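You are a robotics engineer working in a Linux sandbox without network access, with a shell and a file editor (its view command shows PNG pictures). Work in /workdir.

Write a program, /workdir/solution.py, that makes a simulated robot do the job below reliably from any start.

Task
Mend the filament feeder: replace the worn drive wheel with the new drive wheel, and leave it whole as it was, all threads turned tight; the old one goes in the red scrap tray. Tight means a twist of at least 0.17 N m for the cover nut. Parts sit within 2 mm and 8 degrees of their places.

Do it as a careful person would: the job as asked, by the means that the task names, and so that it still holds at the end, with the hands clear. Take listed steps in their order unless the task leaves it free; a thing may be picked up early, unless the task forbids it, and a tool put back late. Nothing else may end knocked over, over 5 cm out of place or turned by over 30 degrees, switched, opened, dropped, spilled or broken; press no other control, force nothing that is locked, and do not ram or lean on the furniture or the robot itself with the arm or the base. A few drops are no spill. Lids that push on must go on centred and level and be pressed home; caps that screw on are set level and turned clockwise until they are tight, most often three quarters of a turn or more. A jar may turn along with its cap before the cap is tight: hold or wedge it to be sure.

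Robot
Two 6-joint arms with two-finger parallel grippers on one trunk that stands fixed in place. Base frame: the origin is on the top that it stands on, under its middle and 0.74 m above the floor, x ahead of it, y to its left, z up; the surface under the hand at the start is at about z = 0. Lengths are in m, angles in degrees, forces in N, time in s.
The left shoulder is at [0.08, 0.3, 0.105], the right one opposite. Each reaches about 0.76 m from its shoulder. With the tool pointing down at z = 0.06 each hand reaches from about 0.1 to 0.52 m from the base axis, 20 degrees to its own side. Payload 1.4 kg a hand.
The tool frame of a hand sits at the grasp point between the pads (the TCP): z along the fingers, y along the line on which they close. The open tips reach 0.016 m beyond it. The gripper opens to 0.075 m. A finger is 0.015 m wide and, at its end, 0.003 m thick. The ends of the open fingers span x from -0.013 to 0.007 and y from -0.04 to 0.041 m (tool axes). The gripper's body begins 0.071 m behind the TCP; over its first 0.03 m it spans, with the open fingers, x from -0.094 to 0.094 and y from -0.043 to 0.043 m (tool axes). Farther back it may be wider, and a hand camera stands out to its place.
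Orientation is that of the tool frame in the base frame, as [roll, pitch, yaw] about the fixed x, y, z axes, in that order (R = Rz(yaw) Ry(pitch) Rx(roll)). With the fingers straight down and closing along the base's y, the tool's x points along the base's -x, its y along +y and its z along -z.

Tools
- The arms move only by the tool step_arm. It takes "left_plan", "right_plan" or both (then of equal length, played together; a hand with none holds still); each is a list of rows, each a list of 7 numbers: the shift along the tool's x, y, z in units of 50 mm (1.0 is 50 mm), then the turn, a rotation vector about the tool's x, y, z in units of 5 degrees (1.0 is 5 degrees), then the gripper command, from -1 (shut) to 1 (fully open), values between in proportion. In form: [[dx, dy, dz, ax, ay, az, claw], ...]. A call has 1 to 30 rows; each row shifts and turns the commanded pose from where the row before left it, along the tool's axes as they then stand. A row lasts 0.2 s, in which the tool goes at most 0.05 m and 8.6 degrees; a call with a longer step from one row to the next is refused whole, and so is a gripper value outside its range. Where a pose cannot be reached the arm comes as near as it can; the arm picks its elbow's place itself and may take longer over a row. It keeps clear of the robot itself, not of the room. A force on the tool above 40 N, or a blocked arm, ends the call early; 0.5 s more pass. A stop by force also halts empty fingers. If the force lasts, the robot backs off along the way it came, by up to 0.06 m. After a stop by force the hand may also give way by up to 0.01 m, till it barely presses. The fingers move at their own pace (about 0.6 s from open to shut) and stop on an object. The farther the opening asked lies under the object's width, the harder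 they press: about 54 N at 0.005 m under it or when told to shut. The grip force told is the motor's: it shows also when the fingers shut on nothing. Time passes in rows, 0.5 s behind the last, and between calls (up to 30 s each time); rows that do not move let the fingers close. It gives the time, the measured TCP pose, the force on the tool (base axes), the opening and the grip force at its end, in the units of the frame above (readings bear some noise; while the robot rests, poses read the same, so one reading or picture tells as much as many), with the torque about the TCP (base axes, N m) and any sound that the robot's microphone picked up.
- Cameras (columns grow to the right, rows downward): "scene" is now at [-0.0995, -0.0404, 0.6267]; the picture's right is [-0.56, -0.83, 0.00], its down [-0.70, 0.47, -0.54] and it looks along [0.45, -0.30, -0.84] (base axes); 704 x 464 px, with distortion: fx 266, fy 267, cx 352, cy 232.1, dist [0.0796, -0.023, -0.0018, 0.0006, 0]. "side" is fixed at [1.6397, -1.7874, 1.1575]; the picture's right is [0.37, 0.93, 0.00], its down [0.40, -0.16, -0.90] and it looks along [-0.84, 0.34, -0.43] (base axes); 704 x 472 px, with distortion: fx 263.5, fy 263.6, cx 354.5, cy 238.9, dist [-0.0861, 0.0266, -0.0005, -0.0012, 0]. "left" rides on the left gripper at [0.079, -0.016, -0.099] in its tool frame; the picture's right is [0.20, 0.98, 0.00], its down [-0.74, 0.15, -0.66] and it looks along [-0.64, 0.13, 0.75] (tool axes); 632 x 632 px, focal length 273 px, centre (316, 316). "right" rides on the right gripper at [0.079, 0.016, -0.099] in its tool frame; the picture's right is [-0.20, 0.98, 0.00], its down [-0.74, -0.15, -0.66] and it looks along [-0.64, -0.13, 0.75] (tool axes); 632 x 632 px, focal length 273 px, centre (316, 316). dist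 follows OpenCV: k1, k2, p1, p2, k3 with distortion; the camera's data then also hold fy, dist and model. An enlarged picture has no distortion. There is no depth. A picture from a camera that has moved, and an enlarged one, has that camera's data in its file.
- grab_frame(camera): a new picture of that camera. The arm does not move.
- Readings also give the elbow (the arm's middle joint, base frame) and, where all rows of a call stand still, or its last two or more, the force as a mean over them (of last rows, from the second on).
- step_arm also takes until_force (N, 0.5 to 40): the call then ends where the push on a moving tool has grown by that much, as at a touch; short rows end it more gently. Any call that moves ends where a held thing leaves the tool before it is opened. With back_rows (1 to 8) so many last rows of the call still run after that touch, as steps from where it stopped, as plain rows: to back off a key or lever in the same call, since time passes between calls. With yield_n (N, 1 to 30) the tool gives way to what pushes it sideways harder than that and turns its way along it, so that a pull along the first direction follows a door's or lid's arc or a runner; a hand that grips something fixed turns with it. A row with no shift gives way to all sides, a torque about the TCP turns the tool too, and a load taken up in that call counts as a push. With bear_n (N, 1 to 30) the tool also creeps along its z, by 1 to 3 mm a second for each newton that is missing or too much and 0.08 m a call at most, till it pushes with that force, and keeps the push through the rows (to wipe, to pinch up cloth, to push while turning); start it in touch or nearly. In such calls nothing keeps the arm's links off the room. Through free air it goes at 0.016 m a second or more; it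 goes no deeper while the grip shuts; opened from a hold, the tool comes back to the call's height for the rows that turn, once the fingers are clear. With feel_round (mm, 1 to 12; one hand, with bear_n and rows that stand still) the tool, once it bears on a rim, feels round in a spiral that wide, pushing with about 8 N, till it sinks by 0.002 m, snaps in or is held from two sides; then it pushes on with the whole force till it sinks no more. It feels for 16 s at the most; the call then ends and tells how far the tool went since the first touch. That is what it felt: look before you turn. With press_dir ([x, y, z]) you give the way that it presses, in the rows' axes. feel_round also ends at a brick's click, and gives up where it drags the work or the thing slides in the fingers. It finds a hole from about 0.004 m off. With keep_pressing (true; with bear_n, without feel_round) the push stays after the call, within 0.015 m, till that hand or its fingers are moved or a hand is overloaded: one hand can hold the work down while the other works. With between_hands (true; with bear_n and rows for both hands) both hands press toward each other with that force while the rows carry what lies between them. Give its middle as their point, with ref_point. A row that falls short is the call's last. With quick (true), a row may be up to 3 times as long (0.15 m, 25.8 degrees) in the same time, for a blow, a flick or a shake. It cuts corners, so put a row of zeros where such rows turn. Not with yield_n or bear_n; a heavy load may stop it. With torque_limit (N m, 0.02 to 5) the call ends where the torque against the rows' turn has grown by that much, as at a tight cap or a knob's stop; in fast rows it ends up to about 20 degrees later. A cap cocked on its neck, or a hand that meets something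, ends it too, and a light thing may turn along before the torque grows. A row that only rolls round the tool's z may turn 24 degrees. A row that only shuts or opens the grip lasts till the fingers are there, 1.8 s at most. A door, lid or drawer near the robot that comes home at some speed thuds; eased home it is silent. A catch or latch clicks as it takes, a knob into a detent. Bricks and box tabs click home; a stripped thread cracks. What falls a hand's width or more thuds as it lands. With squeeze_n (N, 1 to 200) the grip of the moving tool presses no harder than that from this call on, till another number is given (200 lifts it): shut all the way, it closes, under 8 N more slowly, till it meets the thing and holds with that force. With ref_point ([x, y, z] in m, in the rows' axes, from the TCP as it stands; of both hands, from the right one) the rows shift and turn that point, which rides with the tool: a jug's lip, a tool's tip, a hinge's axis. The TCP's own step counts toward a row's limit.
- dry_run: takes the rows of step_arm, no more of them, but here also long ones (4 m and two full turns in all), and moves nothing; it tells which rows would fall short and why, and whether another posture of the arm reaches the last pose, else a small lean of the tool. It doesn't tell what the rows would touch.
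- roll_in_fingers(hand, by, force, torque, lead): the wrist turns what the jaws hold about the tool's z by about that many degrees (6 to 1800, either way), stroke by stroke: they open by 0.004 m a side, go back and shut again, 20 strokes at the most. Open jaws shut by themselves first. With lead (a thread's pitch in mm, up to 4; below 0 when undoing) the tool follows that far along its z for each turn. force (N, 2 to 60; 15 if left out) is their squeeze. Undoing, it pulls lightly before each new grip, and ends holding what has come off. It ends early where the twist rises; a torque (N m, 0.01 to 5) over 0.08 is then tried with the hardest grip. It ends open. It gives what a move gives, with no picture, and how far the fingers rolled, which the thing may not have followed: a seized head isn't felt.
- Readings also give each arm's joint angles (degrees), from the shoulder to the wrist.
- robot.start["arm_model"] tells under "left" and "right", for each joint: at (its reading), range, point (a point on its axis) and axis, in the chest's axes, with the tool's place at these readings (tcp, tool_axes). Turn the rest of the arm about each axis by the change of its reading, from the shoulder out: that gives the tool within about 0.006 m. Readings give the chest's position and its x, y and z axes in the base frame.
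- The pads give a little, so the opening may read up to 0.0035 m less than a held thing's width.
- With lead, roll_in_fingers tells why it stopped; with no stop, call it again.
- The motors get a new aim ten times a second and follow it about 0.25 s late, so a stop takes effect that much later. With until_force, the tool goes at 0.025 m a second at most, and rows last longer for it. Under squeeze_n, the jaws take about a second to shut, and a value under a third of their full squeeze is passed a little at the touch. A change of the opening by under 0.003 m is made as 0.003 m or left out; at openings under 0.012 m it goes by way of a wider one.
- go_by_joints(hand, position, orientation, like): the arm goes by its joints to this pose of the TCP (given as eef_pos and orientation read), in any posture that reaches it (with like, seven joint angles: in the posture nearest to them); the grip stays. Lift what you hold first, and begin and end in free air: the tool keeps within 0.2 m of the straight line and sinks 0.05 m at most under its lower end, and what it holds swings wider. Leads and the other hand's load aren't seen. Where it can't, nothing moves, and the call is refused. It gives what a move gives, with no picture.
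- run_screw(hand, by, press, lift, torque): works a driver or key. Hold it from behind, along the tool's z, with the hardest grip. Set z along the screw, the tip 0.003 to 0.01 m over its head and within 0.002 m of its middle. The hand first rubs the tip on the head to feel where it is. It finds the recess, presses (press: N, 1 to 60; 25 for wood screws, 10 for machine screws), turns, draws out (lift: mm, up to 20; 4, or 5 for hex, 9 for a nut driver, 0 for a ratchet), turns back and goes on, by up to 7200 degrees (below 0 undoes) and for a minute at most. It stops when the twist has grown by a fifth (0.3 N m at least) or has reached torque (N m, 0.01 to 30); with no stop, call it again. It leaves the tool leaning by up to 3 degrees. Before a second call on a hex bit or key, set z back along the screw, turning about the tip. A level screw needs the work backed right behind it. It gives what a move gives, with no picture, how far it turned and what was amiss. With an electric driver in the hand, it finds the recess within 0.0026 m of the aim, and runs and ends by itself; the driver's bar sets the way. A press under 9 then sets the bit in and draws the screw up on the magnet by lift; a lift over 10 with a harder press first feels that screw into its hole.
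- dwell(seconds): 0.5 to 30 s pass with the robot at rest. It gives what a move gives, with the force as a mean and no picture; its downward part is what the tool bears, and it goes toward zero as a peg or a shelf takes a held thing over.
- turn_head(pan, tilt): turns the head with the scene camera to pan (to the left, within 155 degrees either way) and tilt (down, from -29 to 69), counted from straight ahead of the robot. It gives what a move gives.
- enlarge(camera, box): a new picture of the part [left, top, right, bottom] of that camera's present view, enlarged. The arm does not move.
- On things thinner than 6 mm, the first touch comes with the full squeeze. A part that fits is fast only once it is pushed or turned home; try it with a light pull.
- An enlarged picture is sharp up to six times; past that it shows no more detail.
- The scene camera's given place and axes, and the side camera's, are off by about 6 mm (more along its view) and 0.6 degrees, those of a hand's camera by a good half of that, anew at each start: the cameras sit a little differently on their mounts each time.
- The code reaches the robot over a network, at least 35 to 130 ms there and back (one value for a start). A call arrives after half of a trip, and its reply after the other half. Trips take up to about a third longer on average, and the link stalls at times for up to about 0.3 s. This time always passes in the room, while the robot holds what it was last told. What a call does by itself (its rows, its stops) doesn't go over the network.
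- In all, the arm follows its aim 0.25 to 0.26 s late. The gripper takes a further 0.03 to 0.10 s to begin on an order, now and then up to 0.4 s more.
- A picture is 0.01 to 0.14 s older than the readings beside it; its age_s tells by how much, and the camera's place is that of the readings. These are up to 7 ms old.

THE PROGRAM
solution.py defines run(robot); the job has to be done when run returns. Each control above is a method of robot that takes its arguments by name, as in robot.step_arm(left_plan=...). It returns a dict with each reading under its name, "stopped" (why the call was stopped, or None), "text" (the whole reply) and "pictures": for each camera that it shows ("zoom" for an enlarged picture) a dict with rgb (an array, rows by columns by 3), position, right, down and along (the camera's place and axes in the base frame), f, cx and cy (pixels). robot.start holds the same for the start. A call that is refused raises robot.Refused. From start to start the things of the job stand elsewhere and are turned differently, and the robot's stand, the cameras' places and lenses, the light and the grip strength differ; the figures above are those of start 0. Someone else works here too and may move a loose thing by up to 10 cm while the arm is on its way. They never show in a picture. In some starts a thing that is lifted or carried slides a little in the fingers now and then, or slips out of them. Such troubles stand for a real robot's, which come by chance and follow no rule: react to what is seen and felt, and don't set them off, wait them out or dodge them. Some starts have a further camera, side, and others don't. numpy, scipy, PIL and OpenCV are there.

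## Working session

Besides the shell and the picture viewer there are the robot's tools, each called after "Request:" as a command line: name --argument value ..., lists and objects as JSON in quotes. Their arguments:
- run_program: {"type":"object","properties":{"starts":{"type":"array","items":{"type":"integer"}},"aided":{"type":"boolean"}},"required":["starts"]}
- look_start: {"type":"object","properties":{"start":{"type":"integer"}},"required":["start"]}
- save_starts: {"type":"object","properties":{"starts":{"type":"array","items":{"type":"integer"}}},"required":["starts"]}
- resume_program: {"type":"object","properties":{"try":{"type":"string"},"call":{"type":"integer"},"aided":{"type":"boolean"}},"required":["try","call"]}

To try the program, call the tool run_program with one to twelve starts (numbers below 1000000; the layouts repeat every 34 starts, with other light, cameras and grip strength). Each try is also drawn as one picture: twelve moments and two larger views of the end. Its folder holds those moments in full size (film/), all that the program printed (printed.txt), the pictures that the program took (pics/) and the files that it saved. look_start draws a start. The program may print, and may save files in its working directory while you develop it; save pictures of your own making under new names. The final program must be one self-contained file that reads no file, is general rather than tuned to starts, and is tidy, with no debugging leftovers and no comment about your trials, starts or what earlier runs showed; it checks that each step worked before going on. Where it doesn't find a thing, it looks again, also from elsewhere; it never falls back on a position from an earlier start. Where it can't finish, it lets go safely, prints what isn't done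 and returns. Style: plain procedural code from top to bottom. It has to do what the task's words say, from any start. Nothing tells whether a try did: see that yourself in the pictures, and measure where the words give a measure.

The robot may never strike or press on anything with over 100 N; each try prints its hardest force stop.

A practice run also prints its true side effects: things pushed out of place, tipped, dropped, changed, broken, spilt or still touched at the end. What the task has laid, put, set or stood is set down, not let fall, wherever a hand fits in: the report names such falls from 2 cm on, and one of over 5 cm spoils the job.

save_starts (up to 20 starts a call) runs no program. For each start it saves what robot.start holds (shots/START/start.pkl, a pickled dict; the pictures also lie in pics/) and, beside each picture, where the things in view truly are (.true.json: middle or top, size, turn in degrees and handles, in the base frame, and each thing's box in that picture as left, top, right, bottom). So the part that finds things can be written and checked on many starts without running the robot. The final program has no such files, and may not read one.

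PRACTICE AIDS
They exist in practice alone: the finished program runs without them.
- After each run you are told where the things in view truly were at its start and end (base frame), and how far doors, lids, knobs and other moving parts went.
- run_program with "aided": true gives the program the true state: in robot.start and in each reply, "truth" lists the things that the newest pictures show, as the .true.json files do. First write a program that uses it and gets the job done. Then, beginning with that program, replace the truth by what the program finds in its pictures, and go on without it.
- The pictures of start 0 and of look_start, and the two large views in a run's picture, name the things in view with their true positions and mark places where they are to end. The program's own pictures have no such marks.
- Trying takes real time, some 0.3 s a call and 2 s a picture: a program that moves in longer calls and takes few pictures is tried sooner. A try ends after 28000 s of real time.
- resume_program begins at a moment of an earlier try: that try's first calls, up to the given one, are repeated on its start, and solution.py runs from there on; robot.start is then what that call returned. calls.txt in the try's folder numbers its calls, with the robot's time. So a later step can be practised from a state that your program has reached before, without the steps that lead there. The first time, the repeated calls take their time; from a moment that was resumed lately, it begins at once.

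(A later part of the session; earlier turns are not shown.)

```bash
cd /workdir && ls && wc -l vis.py arm.py scene.py calib.py see.py find.py plan.py task.py main.py harness.py && ./s.sh 32 "leaflet|feeder match|TEXT" | cut -c1-300 | head -80
```

```text
__pycache__
arm.py
arm_old.py
ba1.py
build.sh
calib.py
d.sh
devlib.py
dv.py
dw.py
exp.py
exp0.py
find.py
fing009.pkl
harness.py
l.sh
lg.py
main.py
mont.py
pics
plan.py
r.sh
runs
s.sh
scene.py
see.py
sh1.py
shot.py
shots
solution.py
start0
summ.py
t1.py
t10.py
t11.py
t12.py
t2.py
t3.py
t4.py
t5.py
t6.py
t7.py
t8.py
t9.py
task.py
v
views009.pkl
vis.py
  183 vis.py
  163 arm.py
   49 scene.py
   40 calib.py
  134 see.py
  133 find.py
  140 plan.py
  380 task.py
   41 main.py
   88 harness.py
 1351 total
== 032_start161: Stopped, as the hand could not get where it was sent. Not done: remove the feed knob, remove the cover nut, remove the cover nut, remove the cover, remove the bearing, remove the worn wheel, refit the
While drawing back: the hand could not get where it was sent.
While drawing back: the hand could not get where it was sent.
[1] feeder match 0.64
[20] tray 0.91 [216. 36. 0.] 105.0 leaflet 0.76 [420. 312. 0.] -111.0
[31] TEXT step_arm ["left hand out of reach, approached as far as the arm can: row 5 (row 5: the arm would meet the robot's body; short by 0.006 m and 4.0 degrees)"]
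[33] TEXT step_arm ["left hand out of reach, approached as far as the arm can: row 4 (row 4: the arm would meet the robot's body; short by 0.015 m and 3.0 degrees)"]
[35] TEXT step_arm ["left hand out of reach, approached as far as the arm can: row 4 (row 4: the arm would meet the robot's body; short by 0.014 m and 3.0 degrees)"]
[37] END 51.6 13
== 032_start36: The feeder is mended and the worn wheel is in the scrap tray.
[1] feeder match 0.85
[21] tray 0.79 [576. -160. 0.] 120.0 leaflet 0.83 [324. 4. 0.] -6.0
[32] FOUND new wheel BELIEF [-19.47 156.42 6.05] tilt 1
[40] TEXT step_arm ['heard: pop']
[705] TEXT step_arm ['heard: snap']
[715] END 1502.0 0
== 032_start54: The feeder is mended and the worn wheel is in the scrap tray.
[1] feeder match 0.82
[21] tray 0.86 [556. -320. 0.] 144.0 leaflet 0.85 [304. -108. 0.] -36.0
[32] FOUND new wheel BELIEF [137.13 46.21 7.96] tilt 0
[42] TEXT step_arm ['heard: pop']
[332] TROUBLE the bearing is not where it was BELIEF [-118.98 73.1 6.07] tilt 0
[339] FOUND bearing BELIEF [-82.84 164.72 3.88] tilt 0
[680] TEXT step_arm ['heard: snap']
[689] END 1434.4 0
== 032_start58: While drawing back: the hand could not get where it was sent.
While drawing back: the hand could not get where it was sent.
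While drawing back: the hand could not get where it was sent.
[1] feeder match 0.75
[21] tray 0.95 [176. -164. 0.] 144.0 leaflet 0.72 [308. -504. 0.] 126.0
[26] TEXT step_arm ["right hand out of reach, approached as far as the arm can: row 15 (row 15: the arm would meet the robot's body; short by 0.003 m and 2.0 degrees)"]
[28] TEXT step_arm ["right hand out of reach, approached as far as the arm can: row 4 (row 4: the arm would meet the robot's body; short by 0.014 m and 0.0 degrees)"]
[30] TEXT step_arm ["right hand out of reach, approached as far as the arm can: row 4 (row 4: the arm would meet the robot's body; short by 0.014 m and 0.0 degrees)"]
[32] TEXT step_arm ["right hand out of reach, approached as far as the arm can: row 4 (row 4: the arm would meet the robot's body; short by 0.019 m and 6.0 degrees)"]
[32] END 39.2 13
== 032_start59: Stopped, as the hand could not get where it was sent. Not done: remove the feed knob, remove the cover nut, remove the cover nut, remove the cover, remove the bearing, remove the worn wheel, refit the
[1] feeder match 0.6
[3] feeder match left 0.52
[5] feeder match left 0.8
[24] tray 0.91 [216. 36. 0.] 99.0 leaflet 0.79 [412. 300. 0.] -114.0
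[36] TEXT step_arm ["left hand out of reach, approached as far as the arm can: row 12 (row 12: the arm would meet the robot's body; short by 0.006 m and 4.0 degrees)"]
[38] END 51.4 13
== 032_start65: The feeder is mended and the worn wheel is in the scrap tray.
[1] feeder match 0.85
[21] tray 0.84 [352. -292. 0.] 54.0 leaflet 0.83 [336. -48. 0.] -27.0
[31] FOUND new wheel BELIEF [-102.54 11.49 6.88] tilt 0
[38] TEXT step_arm ['heard: pop']
[395] TROUBLE the cover nut is not where it was BELIEF [-94.6 110.37 6.31] tilt 1
[402] FOUND cover nut BELIEF [1.01 116.13 -1.63] tilt 2
[647] TEXT step_arm ['heard: snap']
[656] END 1454.9 0
```

```bash
cd /workdir && cat arm.py
```

```text
import itertools
from types import SimpleNamespace

S = SimpleNamespace()
class Trouble(Exception):
    """A step went wrong and may be tried again."""
class Hopeless(Exception):
    """The job cannot be finished."""
JOINTS = [0, 1, 3, 4, 5, 6]
LAG_UP = np.array([.35, .95, .70, .60, .62, .50])
LAG_DOWN = np.array([.35, 1.10, 1.00, .65, .62, .50])
PLAY = np.array([.17, .08, .08, .15, .12, .25])
MOUNT = np.array([3.5, 3, 3.5, .4, .4, .4])

def chain(q):
    """Tool pose for the joint angles q, and its motion (mm, degrees) for a degree of each joint."""
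    T, axes, points = np.eye(4), [], []
    for a, p, d in zip(S.axes, S.points, q - S.zero):
        axes.append(T[:3, :3] @ a)
        points.append(carry(T, p))
        R = turn(a * d)
        T = T @ frame(R, p - R @ p)
    T = T @ S.tool0
    return T, np.vstack([np.radians(np.cross(axes, T[:3, 3] - np.array(points))).T, np.array(axes).T])
def gap(T, goal):
    return np.r_[goal[:3, 3] - T[:3, 3], turn_of(goal[:3, :3] @ T[:3, :3].T)]
def angles(goal, q, low=-999, high=999):
    """Joint angles for a pose; where a joint meets its limit, the place is kept and the tool leans."""
    weight = np.array([1, 1, 1, .1, .1, .1])
    for _ in range(40):
        T, J = chain(q)
        e, J = gap(T, goal) * weight, J * weight[:, None]
        while True:
            d = np.linalg.solve(J.T @ J + 1e-6 * np.eye(6), J.T @ e)
            held = (q <= low) & (d < 0) | (q >= high) & (d > 0)
            if not held.any():
                break
            J[:, held.argmax()] = 0
        if np.abs(d).max() < 1e-3:
            break
        q = np.clip(q + d * min(1, 20 / np.abs(d).max()), low, high)
    return q
def tool_of(reply, hand):
    return frame(Rot.from_euler('xyz', reply[hand + '_orientation'], degrees=True).as_matrix(), np.array(reply[hand + '_eef_pos']) * 1000)
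def take_arm(hand):
    start = S.start
    m = start['arm_model'][hand]
    chest = frame(np.array(start['chest axes']).T, np.array(start['chest position']) * 1000)
    S.hand = hand
    S.axes = np.array(m['axis'])[JOINTS] @ chest[:3, :3].T
    S.axes /= np.linalg.norm(S.axes, axis=1)[:, None]
    S.points = carry(chest, np.array(m['point'])[JOINTS] * 1000)
    S.zero, S.range = np.array(m['at'])[JOINTS], np.array(m['range'])[JOINTS]
    S.tool0 = chest @ frame(Rot.from_matrix(np.array(m['tool_axes']).T).as_matrix(), np.array(m['tcp']) * 1000)
    S.bias, S.play, S.lead = np.zeros(6), np.zeros(6), np.zeros(6)
    S.opening = 75.0
    S.mount0 = S.mount = inv(camera_pose(start['pictures'][hand])) @ tool_of(start, hand)
    note(S.reply)
def note(reply):
    h = S.hand
    S.reply = reply
    S.q = angles(tool_of(reply, h), np.array(reply[h + '_joint angles'])[JOINTS])
    S.width = reply[h + '_grip_width'] * 1000
    S.force = np.array(reply[h + '_contact_force'])
    S.torque = np.array(reply[h + '_wrist_torque'])
    S.heard += str(reply.get('heard', ''))
    return reply
def hand_pose(q=None):
    return chain((S.q if q is None else q) + S.bias + S.play)[0]
def posture(goal):
    """Motor angles for a true pose."""
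    out = carry(goal, (-44, 0, -200)) - S.points[0]
    bearing = np.degrees(np.arctan2(out[1], out[0]))
    q = np.array([bearing * S.axes[0, 2], 25, 90, 65, 90, wrap(yaw_of(goal) - bearing - 180) * S.axes[5, 2]])
    off = S.bias + S.play
    return angles(goal, q, off + (-999, -999, 26, -999, -999, -999), off + (999, 999, 999, S.range[3, 1] - 1, 999, 999)) - off
def upright(point, yaw):
    """The pose with the fingers straight down and the tool's x (the camera's side) at this yaw."""
    return frame(turn([0, 0, yaw]) @ np.diag([1.0, -1, -1]), point)
def yaw_of(T):
    return np.degrees(np.arctan2(T[1, 0], T[0, 0]))
def wrap(a, period=360):
    return (a + period / 2) % period - period / 2
def rows_between(a, b):
    """As few rows as will take the tool from the joint angles a to b."""
    for n in itertools.count(2):
        poses = [chain(q)[0] for q in np.linspace(a, b, n)]
        rows = np.array([(*D[:3, 3] / 50, *turn_of(D) / 5, S.opening / 37.5 - 1) for D in inv(poses[:-1]) @ poses[1:]])
        if np.linalg.norm(rows[:, :3], axis=1).max() < .9 and np.linalg.norm(rows[:, 3:6], axis=1).max() < 1.6:
            return rows.round(6).tolist()
def send(aims, **how):
    """Runs the motors' aims through these joint angles. S.lead is how far the aim is ahead of the joints."""
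    aims = [S.q + S.lead, *np.clip(aims, S.range[:, 0] + .2, S.range[:, 1] - .2)]
    rows = [row for a, b in zip(aims, aims[1:]) for row in rows_between(a, b)]
    for k in range(0, len(rows), 30):
        reply = note(S.robot.step_arm(**{S.hand + '_plan': rows[k:k + 30]}, **how))
        cut_short = reply['stopped'] or 'out of reach' in reply['text']
        if cut_short:
            break
    S.lead = np.zeros(6) if cut_short else aims[-1] - S.q
    if S.held and S.opening == 0 and S.width < S.held.width - 5:
        part, S.held = S.held, None
        part.pose, part.state = hand_pose() @ part.grasp, 'lost'
        raise Trouble(f'the {part.name} left the fingers')
    if cut_short:
        S.shunned.append(hand_pose(aims[-1]))
        raise Trouble('the hand could not get where it was sent')
def lag(step):
    return np.where(step > 0, LAG_UP, -LAG_DOWN) * ramp(np.abs(step), .02, .08)
def relearn(moved):
    sure = .5 * ramp(np.abs(moved), .1, .5)
    S.lead = np.clip((1 - sure) * S.lead + sure * lag(moved), -1.5 * LAG_DOWN, 1.5 * LAG_UP)
def travel(*goals, pace=20.0, swing=6.5):
    """Straight lines through the poses, with the joints' friction allowed for."""
    path = [S.q]
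    for goal in goals:
        a, b = path[-1], posture(goal)
        A, B = hand_pose(a), hand_pose(b)
        n = int(max(np.linalg.norm(gap(A, B)[:3]) / pace, (abs(b - a)[0] + abs(b - a)[5] + abs(np.sum((b - a)[1:4]))) / swing)) + 1
        for w in np.arange(1, n + 1) / n:
            q = a + w * (b - a)
            path.append(posture(frame(hand_pose(q)[:3, :3], A[:3, 3] + w * (B - A)[:3, 3])))
    aims = [b + lag(b - a) for a, b in zip(path, path[1:])]
    send([S.q + lag(path[1] - S.q) * .8] + aims + aims[-1:])
def settle(goal, tolerance, point=(0, 0, 10), tries=8):
    """Small corrections by as few joints as will do, till a point of the tool is where the goal puts it."""
    tolerance = np.asarray(tolerance, float)[[0, 0, 1, 2, 2, 3]]
    offset = frame(t=point)
    goal = hand_pose(posture(goal)) @ offset
    for k in range(tries + 1):
        T, J = chain(S.q + S.bias + S.play)
        J[:3] += np.radians(np.cross(J[3:].T, T[:3, :3] @ point)).T
        e, J = gap(T @ offset, goal) / tolerance, J / tolerance[:, None]
        if max(np.hypot(*e[:2]), np.hypot(*e[3:5]), abs(e[2]), abs(e[5])) < 1:
            return True
        if k == tries or np.linalg.norm(S.force) > 18:
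            return False
        options = []
        for use in itertools.product((0, 1), repeat=6):
            step = np.linalg.solve((J * use).T @ (J * use) + .02 * np.eye(6), (J * use).T @ e)
            left = e - J @ step
            options.append((8 * np.sum(np.maximum(np.abs(left) - .5, 0)) + left @ left + .012 * np.sum((J * use) ** 2), step))
        step = min(options[1:], key=lambda o: o[0])[1]
        before = S.q
        lead = np.where((step * S.lead > 0) & (np.abs(S.lead) > .8 * np.abs(lag(step))), S.lead, .8 * lag(step))
        send([S.q + step + lead] * 2)
        relearn(S.q - before)
def grip(opening, **how):
    S.opening = opening
    send([S.q + S.lead], **how)
def spin(point, by, rise=0.0, swing=6.5):
    """Turns the upright tool about a point; above zero is clockwise, seen from above."""
    n, yaw = int(abs(by) / 40) + 1, yaw_of(hand_pose())
    travel(*[upright(np.add(point, (0, 0, rise * w)), yaw - by * w) for w in np.arange(1, n + 1) / n], swing=swing)
def room_to_turn(point, way, limit=110):
    """How far the upright tool can turn about a point, clockwise (way 1) or back (way -1)."""
    yaw = yaw_of(hand_pose())
    for by in range(0, 300, 5):
        if -posture(upright(point, yaw - way * (by + 5)))[5] * way * S.axes[5, 2] > limit:
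            break
    return by
def raised(T, by):
    return flat(0, 0, by) @ T
```

```bash
cd /workdir && cat plan.py main.py harness.py
```

```text
CRUISE, LEAN = 122.0, 36.0
def block(T, X):
    low, high = np.min(X, 0), np.max(X, 0)
    return inv(T @ frame(t=(low + high) / 2)), (high - low) / 2
def obstacles(but=None):
    out = [block(S.feeder, X) for X in PINS + GEAR + [slab(75, 55, 0, 0, 7.3), slab(58, 31, 0, 7, 42)]]
    out += [block(pose_of(q), q.body) for q in S.parts if q is not but and q is not S.held and q.state != 'lost']
    if S.tray is not None:
        out += [block(S.tray, [(x * 75, y * 55, 0), (x * 68 - y * 75, y * 48 - x * 55, 30), (x * 68 + y * 75, y * 48 + x * 55, 30)])
                for x, y in ((1, 0), (-1, 0), (0, 1), (0, -1))]
    if S.leaflet is not None:
        out.append(block(S.leaflet @ EASEL, [(-235, -20, -170), (235, 310, 12)]))
    out += [block(flat(*at[:2]), X) for at in S.shoulders.values() for X in (slab(45, 45, 0, 0, 140), slab(38, 105, 0, 0, 12, at=(-10, 0)))]
    out += [block(flat(0, 0), X) for X in (slab(38, 38, 0, 0, 600), slab(50, 50, 0, 0, 12))]
    out.append(block(tool_of(S.start, 'left' if S.hand == 'right' else 'right'), slab(110, 70, 0, -300, 25)))
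    return out

def distance(X, blocks):
    """How far each point lies outside the nearest block."""
    out = np.full(X.shape[:-1], 1e3)
    for T, half in blocks:
        d = np.abs(carry(T, X)) - half
        out = np.minimum(out, np.linalg.norm(np.maximum(d, 0), axis=-1) + np.minimum(d.max(-1), 0))
    return out
def envelope(opening):
    """Points on the outside of the fingers, the gripper's body, the camera and the wrist."""
    out = [(x, side * (opening / 2 + y), z) for z in (16, 10, 4, -3, -12, -22, -33, -44, -55, -66) for side in (1, -1)
           for x in np.linspace(-7 - (16 - z) * .9, 6.5, 5) for y in (0, np.interp(-z, (-16, 13, 66), (3, 8, 30)))]
    out += [(x, y, z) for x in range(-94, 95, 47) for y in (-45, 0, 45) for z in (-71, -101, -125)]
    out += [(x - 44, y, z) for x, y, z in drum(45, -260, -160, n=8)]
    return np.array(out, float)
def clearance(T, X, blocks):
    """The room round these points of the tool on a straight way down to the pose T."""
    return distance(carry(T, X) + np.array([0, 12, 30, 60])[:, None, None] * (0, 0, 1), blocks).min()
def strain(T):
    """Zero for a pose that the arm takes with ease, large for one that it cannot take."""
    q = posture(T)
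    miss = np.abs(gap(hand_pose(q), T)).max()
    margin = np.minimum(q - S.range[:, 0], S.range[:, 1] - q)
    return 10 * miss + 20 * max(0, 6 - margin[[0, 1, 4, 5]].min()) + max(0, 25 - margin[2]) + abs(q[5]) / 60
def go_over(goal):
    """Up to a safe height, across by the clearest of a few ways, and down to the goal."""
    here = hand_pose()
    way = gap(here, goal)
    if np.linalg.norm(way[:2]) < 4 and np.linalg.norm(way[3:]) < 5:
        return travel(goal)
    a, b = (raised(T, max(0, CRUISE - T[2, 3])) for T in (here, goal))
    X, blocks, ways = envelope(S.width), obstacles(), []
    inward = (a[:3, 3] + b[:3, 3]) / 2 * (0, 0, 1) + S.feeder[:3, 3]
    for between in ([], [frame(b[:3, :3], a[:3, 3])], [frame(a[:3, :3], b[:3, 3])], [frame(a[:3, :3], inward), frame(b[:3, :3], inward)]):
        stops = [a, *between, b]
        poses = [frame(hand_pose(q)[:3, :3], t) for A, B in zip(stops, stops[1:])
                 for q, t in zip(np.linspace(posture(A), posture(B), 12), np.linspace(A[:3, 3], B[:3, 3], 12))]
        ways.append((min(distance(np.array([carry(T, X[X[:, 2] < -20]) for T in poses]), blocks).min(), 25) - len(between), stops))
    stops = max(ways, key=lambda w: w[0])[1]
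    travel(a, *stops, b, *[raised(goal, by) for by in (45, 33, 22, 13, 6) if goal[2, 3] + by < CRUISE], goal)
def tilt_of(T):
    return np.degrees(np.arccos(np.clip(T[2, 2], -1, 1)))
def best_of(options, opening, blocks):
    """Of hand poses, given as (cost, pose), the one that has room and that the arm takes with ease, and its cost."""
    X = envelope(opening)
    near = np.array([T[:3, 3] for _, T in options])
    blocks = [b for b in blocks if distance(near, [b]).min() < 250]
    rooms = np.array([clearance(T, X, blocks) for _, T in options])
    costs = [cost for cost, _ in options] + np.maximum(0, 20 - rooms) * .4 + np.maximum(0, 6 - rooms) * 4
    for failed in S.shunned:
        costs += [25 * (np.abs(gap(T, failed)) < (30, 30, 60, 20, 20, 40)).all() for _, T in options]
    best = None, 1e9
    for k in np.argsort(costs):
        if costs[k] < best[1]:
            best = min(best, (options[k][1], costs[k] + strain(options[k][1])), key=lambda o: o[1])
    return best
def grasp_for(part, pose, bite):
    """The hand's pose for taking a part, as near along its axis as there is room for; the fingers reach down over it by bite."""
    middle, axis, X = carry(pose, part.middle), pose[:3, 2], envelope(part.width)
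    floor = carry(pose, part.body)[:, 2].min() + part.height - bite
    across = pose[:3, 1] if part.kind == 'cover' else np.cross(axis, (0, 0, 1))
    if part.kind == 'cover' or 8 < tilt_of(pose) < 172:
        closings = [side * across / np.linalg.norm(across) for side in (1, -1)]
    else:
        closings = [turn([0, 0, yaw_of(pose) + yaw])[:, 1] for yaw in range(0, 360, 10)]
    options = []
    for y, lean in itertools.product(closings, np.linspace(-LEAN, LEAN, 7)):
        x = np.cross((0, 0, 1), y) / np.hypot(*y[:2])
        T = frame(np.c_[x, y, np.cross(x, y)] @ turn([0, lean, 0]), middle)
        skew = 180 - tilt_of(inv(T) @ pose)
        skew = skew if part.sided else min(skew, 180 - skew)
        back = (carry(T, X)[:, 2].min() - floor) / -T[2, 2]
        T = T @ frame(t=(0, 0, min(back, -12 if skew > 40 else bite - part.height / 2 - 16)))
        home = 0 if skew > 14 or part.kind not in ('knob', 'cover') else min(strain(S.feeder @ part.seat @ inv(pose) @ T), 4)
        options.append((skew / 2 + home + 200 * (skew > 150), T))
    return best_of(options, part.width + 13, obstacles(part))[0]
def skew_of(part):
    """How far the held part's axis is turned from the tool's, about the line on which the fingers close."""
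    return np.degrees(np.arctan2(part.grasp[0, 2], -part.grasp[2, 2]))
def ways_to_lay(part, pose, step=10):
    """Hand poses that bring the held part to this pose or to one that looks the same, as upright as the hand's lean allows."""
    step = 180 if part.kind == 'cover' else 45 if part.kind == 'knob' else step
    middle, skew = carry(part.grasp, part.middle), skew_of(part)
    grasp = frame(turn([0, skew - np.clip(skew, -LEAN, LEAN), 0]), middle) @ frame(t=-middle) @ part.grasp
    lift = -carry(inv(grasp) @ part.grasp, part.body)[:, 2].min()
    return [(3 * (yaw > 0), pose @ flat(0, 0, lift, yaw) @ inv(grasp)) for yaw in range(0, 360, step)]
def look_at(point, earlier=(), backs=(20, 60, 110, 160)):
    """Takes the hand's camera to where it sees this point, well away from its earlier places; gives its new place."""
    point, blocks, options = np.asarray(point, float), obstacles(), []
    for yaw, back in itertools.product(range(0, 360, 20), backs):
        T = upright((*point[:2], CRUISE + 6), yaw) @ frame(t=(back, 0, 0))
        eye = (T @ inv(S.mount))[:3, 3]
        sight = distance(np.linspace(point + (0, 0, 14), eye, 16)[1:], blocks).min()
        way = gap(hand_pose(), T)
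        known = sum(max(0, 200 - np.linalg.norm(eye - other)) for other in earlier)
        options.append((np.linalg.norm(way) / 50 + back / 25 + max(0, 12 - sight) + known / 6, T))
    go_over(best_of(options, S.width, blocks)[0])
    return (hand_pose() @ inv(S.mount))[:3, 3]
def free_spot(part):
    """A bare place on the bench near the feeder where the hand has room, as a pose of the part."""
    p = zoom_on('scene', S.feeder[None, :3, 3], 230) if S.has_head else snap(WHOLE)
    bare = shade(p, 'bench') * ramp(edge_fields(p).max(0), .6, .3)
    blocks = obstacles(part)
    known = [carry(S.feeder, slab(90, 70, 0, 0, 0))] + [at + slab(38, 100, 0, 0, 0) for at in S.shoulders.values()]
    known += [carry(T, X) for T, X in ((S.tray, slab(75, 55, 0, 0, 0)), (S.leaflet, slab(200, 0, 0, 0, 0))) if T is not None]
    bench = cv2.convexHull(np.vstack(known)[:, :2].astype(np.float32))
    patch = grid(range(-66, 67, 11), range(-30, 31, 10), [0]) if part.kind == 'cover' else grid(range(-24, 25, 8), range(-24, 25, 8), [0])
    options = []
    for spot in carry(S.feeder, grid(range(-264, 265, 12), range(-264, 265, 12), [0])):
        off_bench = max(0, 25 - cv2.pointPolygonTest(bench, (float(spot[0]), float(spot[1])), True))
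        reach = np.linalg.norm((spot - S.shoulders[S.hand])[:2])
        if off_bench < 60 and 160 < reach < 430:
            for yaw in (0, 45, 90, 135) if part.kind == 'cover' else [0]:
                options.append((np.linalg.norm(spot - hand_pose()[:3, 3] * (1, 1, 0)) / 10 + off_bench + max(0, abs(reach - 300) - 60) / 4,
                                flat(*spot, yaw_of(S.feeder) + yaw)))
    patches = np.array([carry(T, patch) for _, T in options])
    costs = np.array([c for c, _ in options]) + 120 * (1 - sample(p, bare, patches, .85).mean(1))
    costs += 1.5 * np.maximum(0, 22 - distance(patches + (0, 0, 3), blocks).min(1))
    best = 1e9, None
    for k in np.argsort(costs)[:60]:
        if costs[k] < best[0] - 2:
            best = min(best, (costs[k] + best_of(ways_to_lay(part, options[k][1], 30), part.width + 16, blocks)[1], options[k][1]), key=lambda o: o[0])
    log('spot', part.name, best[0], carry(inv(S.feeder), best[1][:3, 3]))
    return best[1]
def withdraw():
    """Takes the open hand away from the feeder and the tray."""
    grip(75)
    poses = [upright(S.shoulders[S.hand] + turn([0, 0, bearing]) @ (230, 0, 35), bearing + 180) for bearing in range(-45, 46, 15)]
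    room = [min(np.linalg.norm(gap(T, thing)[:2]) for thing in (S.feeder, S.tray) if thing is not None) for T in poses]
    go_over(best_of([(-min(r, 200) / 10, T) for r, T in zip(room, poses)], 75, obstacles())[0])
def let_go_safely():
    """Sets down what the hand holds, leaving it on its pin if it is on one, and draws back."""
    for _ in range(3):
        try:
            if S.held and S.held.state == 'fitted':
                leave(S.held, 'fitted')
            elif S.held:
                park(S.held)
            return withdraw()
        except (Trouble, S.robot.Refused) as trouble:
            print(f'While drawing back: {trouble}.')
def begin(robot):
    vars(S).clear()
    S.robot, S.start, S.reply = robot, robot.start, robot.start
    S.hand = S.held = S.tray = S.leaflet = None
    S.tint, S.heard, S.shunned = {}, '', []
    S.has_head, S.scene_view = 'head pan, tilt' in robot.start, inv(camera_pose(robot.start['pictures']['scene']))
    S.shoulders = {hand: np.array(arm['point'][0]) * (1000, 1000, 0) + (0, 0, 105) for hand, arm in robot.start['arm_model'].items()}
    list_parts()
    S.todo = [(remove, part) for part in (S.knob, *S.nuts, S.cover, S.bearing, S.worn)]
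    S.todo += [(refit, part) for part in (S.new, S.bearing, S.cover, *S.nuts, S.knob)] + [(scrap, S.worn)]
def run(robot):
    begin(robot)
    try:
        find_feeder()
        measure_up()
        while S.todo:
            checkpoint('next')
            persist(*S.todo[0])
            del S.todo[0]
        print('The feeder is mended and the worn wheel is in the scrap tray.')
    except (Trouble, Hopeless, robot.Refused) as reason:
        print(f'Stopped, as {reason}. Not done:', ', '.join(f'{step.__name__} the {part.name}' for step, part in S.todo))
    if S.hand:
        let_go_safely()
import pickle, os, time as _time
np.set_printoptions(suppress=True, linewidth=220, precision=2)
DEV = SimpleNamespace(n=0, trueF=None)
TRIES = 5
def log(*a):
    with open('dev.txt', 'a') as f:
        print(f'[{DEV.n}]', *[round(float(x), 2) if isinstance(x, (float, np.floating)) else x for x in a], file=f)
def _state():
    d = {k: v for k, v in vars(S).items() if k not in ('robot', 'start', 'reply')}
    d['todo'] = [(f.__name__, [q is p for q in S.parts].index(True)) for f, p in S.todo]
    return d
class Spy:
    def __init__(s, robot): s.r = robot; s.start = robot.start; s.Refused = robot.Refused
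    def __getattr__(s, name):
        def f(**kw):
            with open('states.pks', 'ab') as fh: pickle.dump((DEV.n, _state()), fh)
            DEV.n += 1
            try: r = getattr(s.r, name)(**kw)
            except s.r.Refused as e:
                log('REFUSED', name, e); raise
            d = {k: v for k, v in r.items() if k != 'pictures'}
            d.update(n=DEV.n, name=name, kw=kw)
            for c, p in (r.get('pictures') or {}).items():
                d['cam'] = {k: v for k, v in p.items() if k != 'rgb'}; d['file'] = f'c{DEV.n:03d}.png'; cv2.imwrite(d['file'], p['rgb'][..., ::-1], [cv2.IMWRITE_PNG_COMPRESSION, 1])
                d['S'] = {k: v for k, v in _state().items() if k not in ('views', 'finger_views', 'free')}
            with open('log.pks', 'ab') as fh: pickle.dump(d, fh)
            if r.get('stopped'): log('STOPPED', name, r['stopped'])
            extra = [l for l in r.get('text', '').split('\n') if not l.startswith(('time:', 'stops so far', 'stopped in', 'left_', 'right_', 'chest', 'head pan', 'left joints allow', 'right joints allow')) and 'it has an f' not in l and l]
            if extra and name not in ('enlarge', 'grab_frame'): log('TEXT', name, extra)
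            return r
        return f
def checkpoint(tag):
    with open('states.pks', 'ab') as fh: pickle.dump((DEV.n, _state()), fh)
    log('CHECKPOINT', tag)
def rel():
    T = inv(S.feeder) @ hand_pose()
    return f"tip {carry(T,[0,0,10])} lean {np.degrees(T[:2,2])} yaw {yaw_of(T):.1f} w {S.width:.1f} F {S.force} M {S.torque} lead {S.lead} j6 {S.q[5]:.0f}"
def at(x, y, z, yaw):
    return S.feeder @ upright((x, y, z), yaw)
def fyaw(): return yaw_of(inv(S.feeder) @ hand_pose())
NAMES = {'new wheel': 'new drive', 'worn wheel': 'worn drive', 'cover': 'feeder cover', 'bearing': 'bearing', 'cover nut': 'cover nut', 'feed knob': 'knob'}
def true_poses(part, camera=None):
    out = []
    for t in S.robot.r.grab_frame(camera=camera or S.hand).get('truth', []):
        if 'centre' in t and NAMES[part.name] in t['name']: out.append((np.array(t['centre']) * 1e3, t['yaw'], t['tilt']))
    DEV.n += 1
    return out
def true_frame():
    return DEV.trueF if abs(wrap(yaw_of(DEV.trueF) - yaw_of(S.feeder))) < 90 else DEV.trueF @ flat(0, 0, 0, 180)
def where(part):
    if pose_of(part) is None: return ''
    if DEV.trueF is None: return f'BELIEF {carry(inv(S.feeder) @ pose_of(part), part.middle)} tilt {tilt_of(pose_of(part)):.0f}'
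    F = true_frame(); B = inv(S.feeder) @ pose_of(part); b = carry(B, part.middle)
    c = [(carry(inv(F), c), wrap(y - yaw_of(DEV.trueF)), t) for c, y, t in true_poses(part)]
    if not c: return f'BELIEF {b} TRUE unseen'
    c = min(c, key=lambda c: np.linalg.norm(c[0] - b))
    return f'BELIEF {b} yaw {yaw_of(B):.1f} tilt {tilt_of(B):.1f} TRUE {c[0]} yaw {c[1]:.0f} tilt {c[2]}'
real_run = run
def run(robot):
    t = [t for t in robot.start.get('truth', []) if t['name'] == 'feeder cover']
    DEV.trueF = flat(t[0]['centre'][0] * 1e3, t[0]['centre'][1] * 1e3, 0, t[0]['yaw']) if t else None
    pickle.dump(robot.start, open('start.pkl', 'wb'))
    real_run(Spy(robot))
    log('END', S.reply['time'], len(S.todo))
def resume(robot, run, call):
    import json
    with open(f'/workdir/runs/{run}/states.pks', 'rb') as fh:
        while True:
            DEV.n, d = pickle.load(fh)
            if DEV.n == call: break
    S.heard, S.shunned, S.has_head = '', [], True
    vars(S).update(d); S.robot = Spy(robot)
    if S.hand + '_eef_pos' in robot.start: note(robot.start)
    else: note(S.robot.dwell(seconds=.5))
    S.start = pickle.load(open(f'/workdir/runs/{run}/start.pkl', 'rb')); pickle.dump(S.start, open('start.pkl', 'wb'))
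    old = S.parts; held = S.held; list_parts()
    for a, b in zip(old, S.parts):
        b.state, b.pose, b.grasp, b.rise = a.state, a.pose, a.grasp, getattr(a, 'rise', 0)
        if a is held: S.held = b
    S.todo = [(globals()[f], S.parts[k]) for f, k in S.todo]
    if 'truth' in robot.start:
        tr = json.load(open(f'/workdir/shots/{int(run.split("start")[1]) % 34}/pics/000_scene.true.json'))
        t = [t for t in (tr if isinstance(tr, list) else tr['things']) if t['name'] == 'feeder cover']
        DEV.trueF = flat(t[0]['centre'][0] * 1e3, t[0]['centre'][1] * 1e3, 0, t[0]['yaw']) if t else S.feeder
def work():
    for name in ('begin', 'find_feeder', 'measure_up'): globals()[name] = lambda *a: None
    real_run(S.robot)
    log('END', S.reply['time'], len(S.todo))
```

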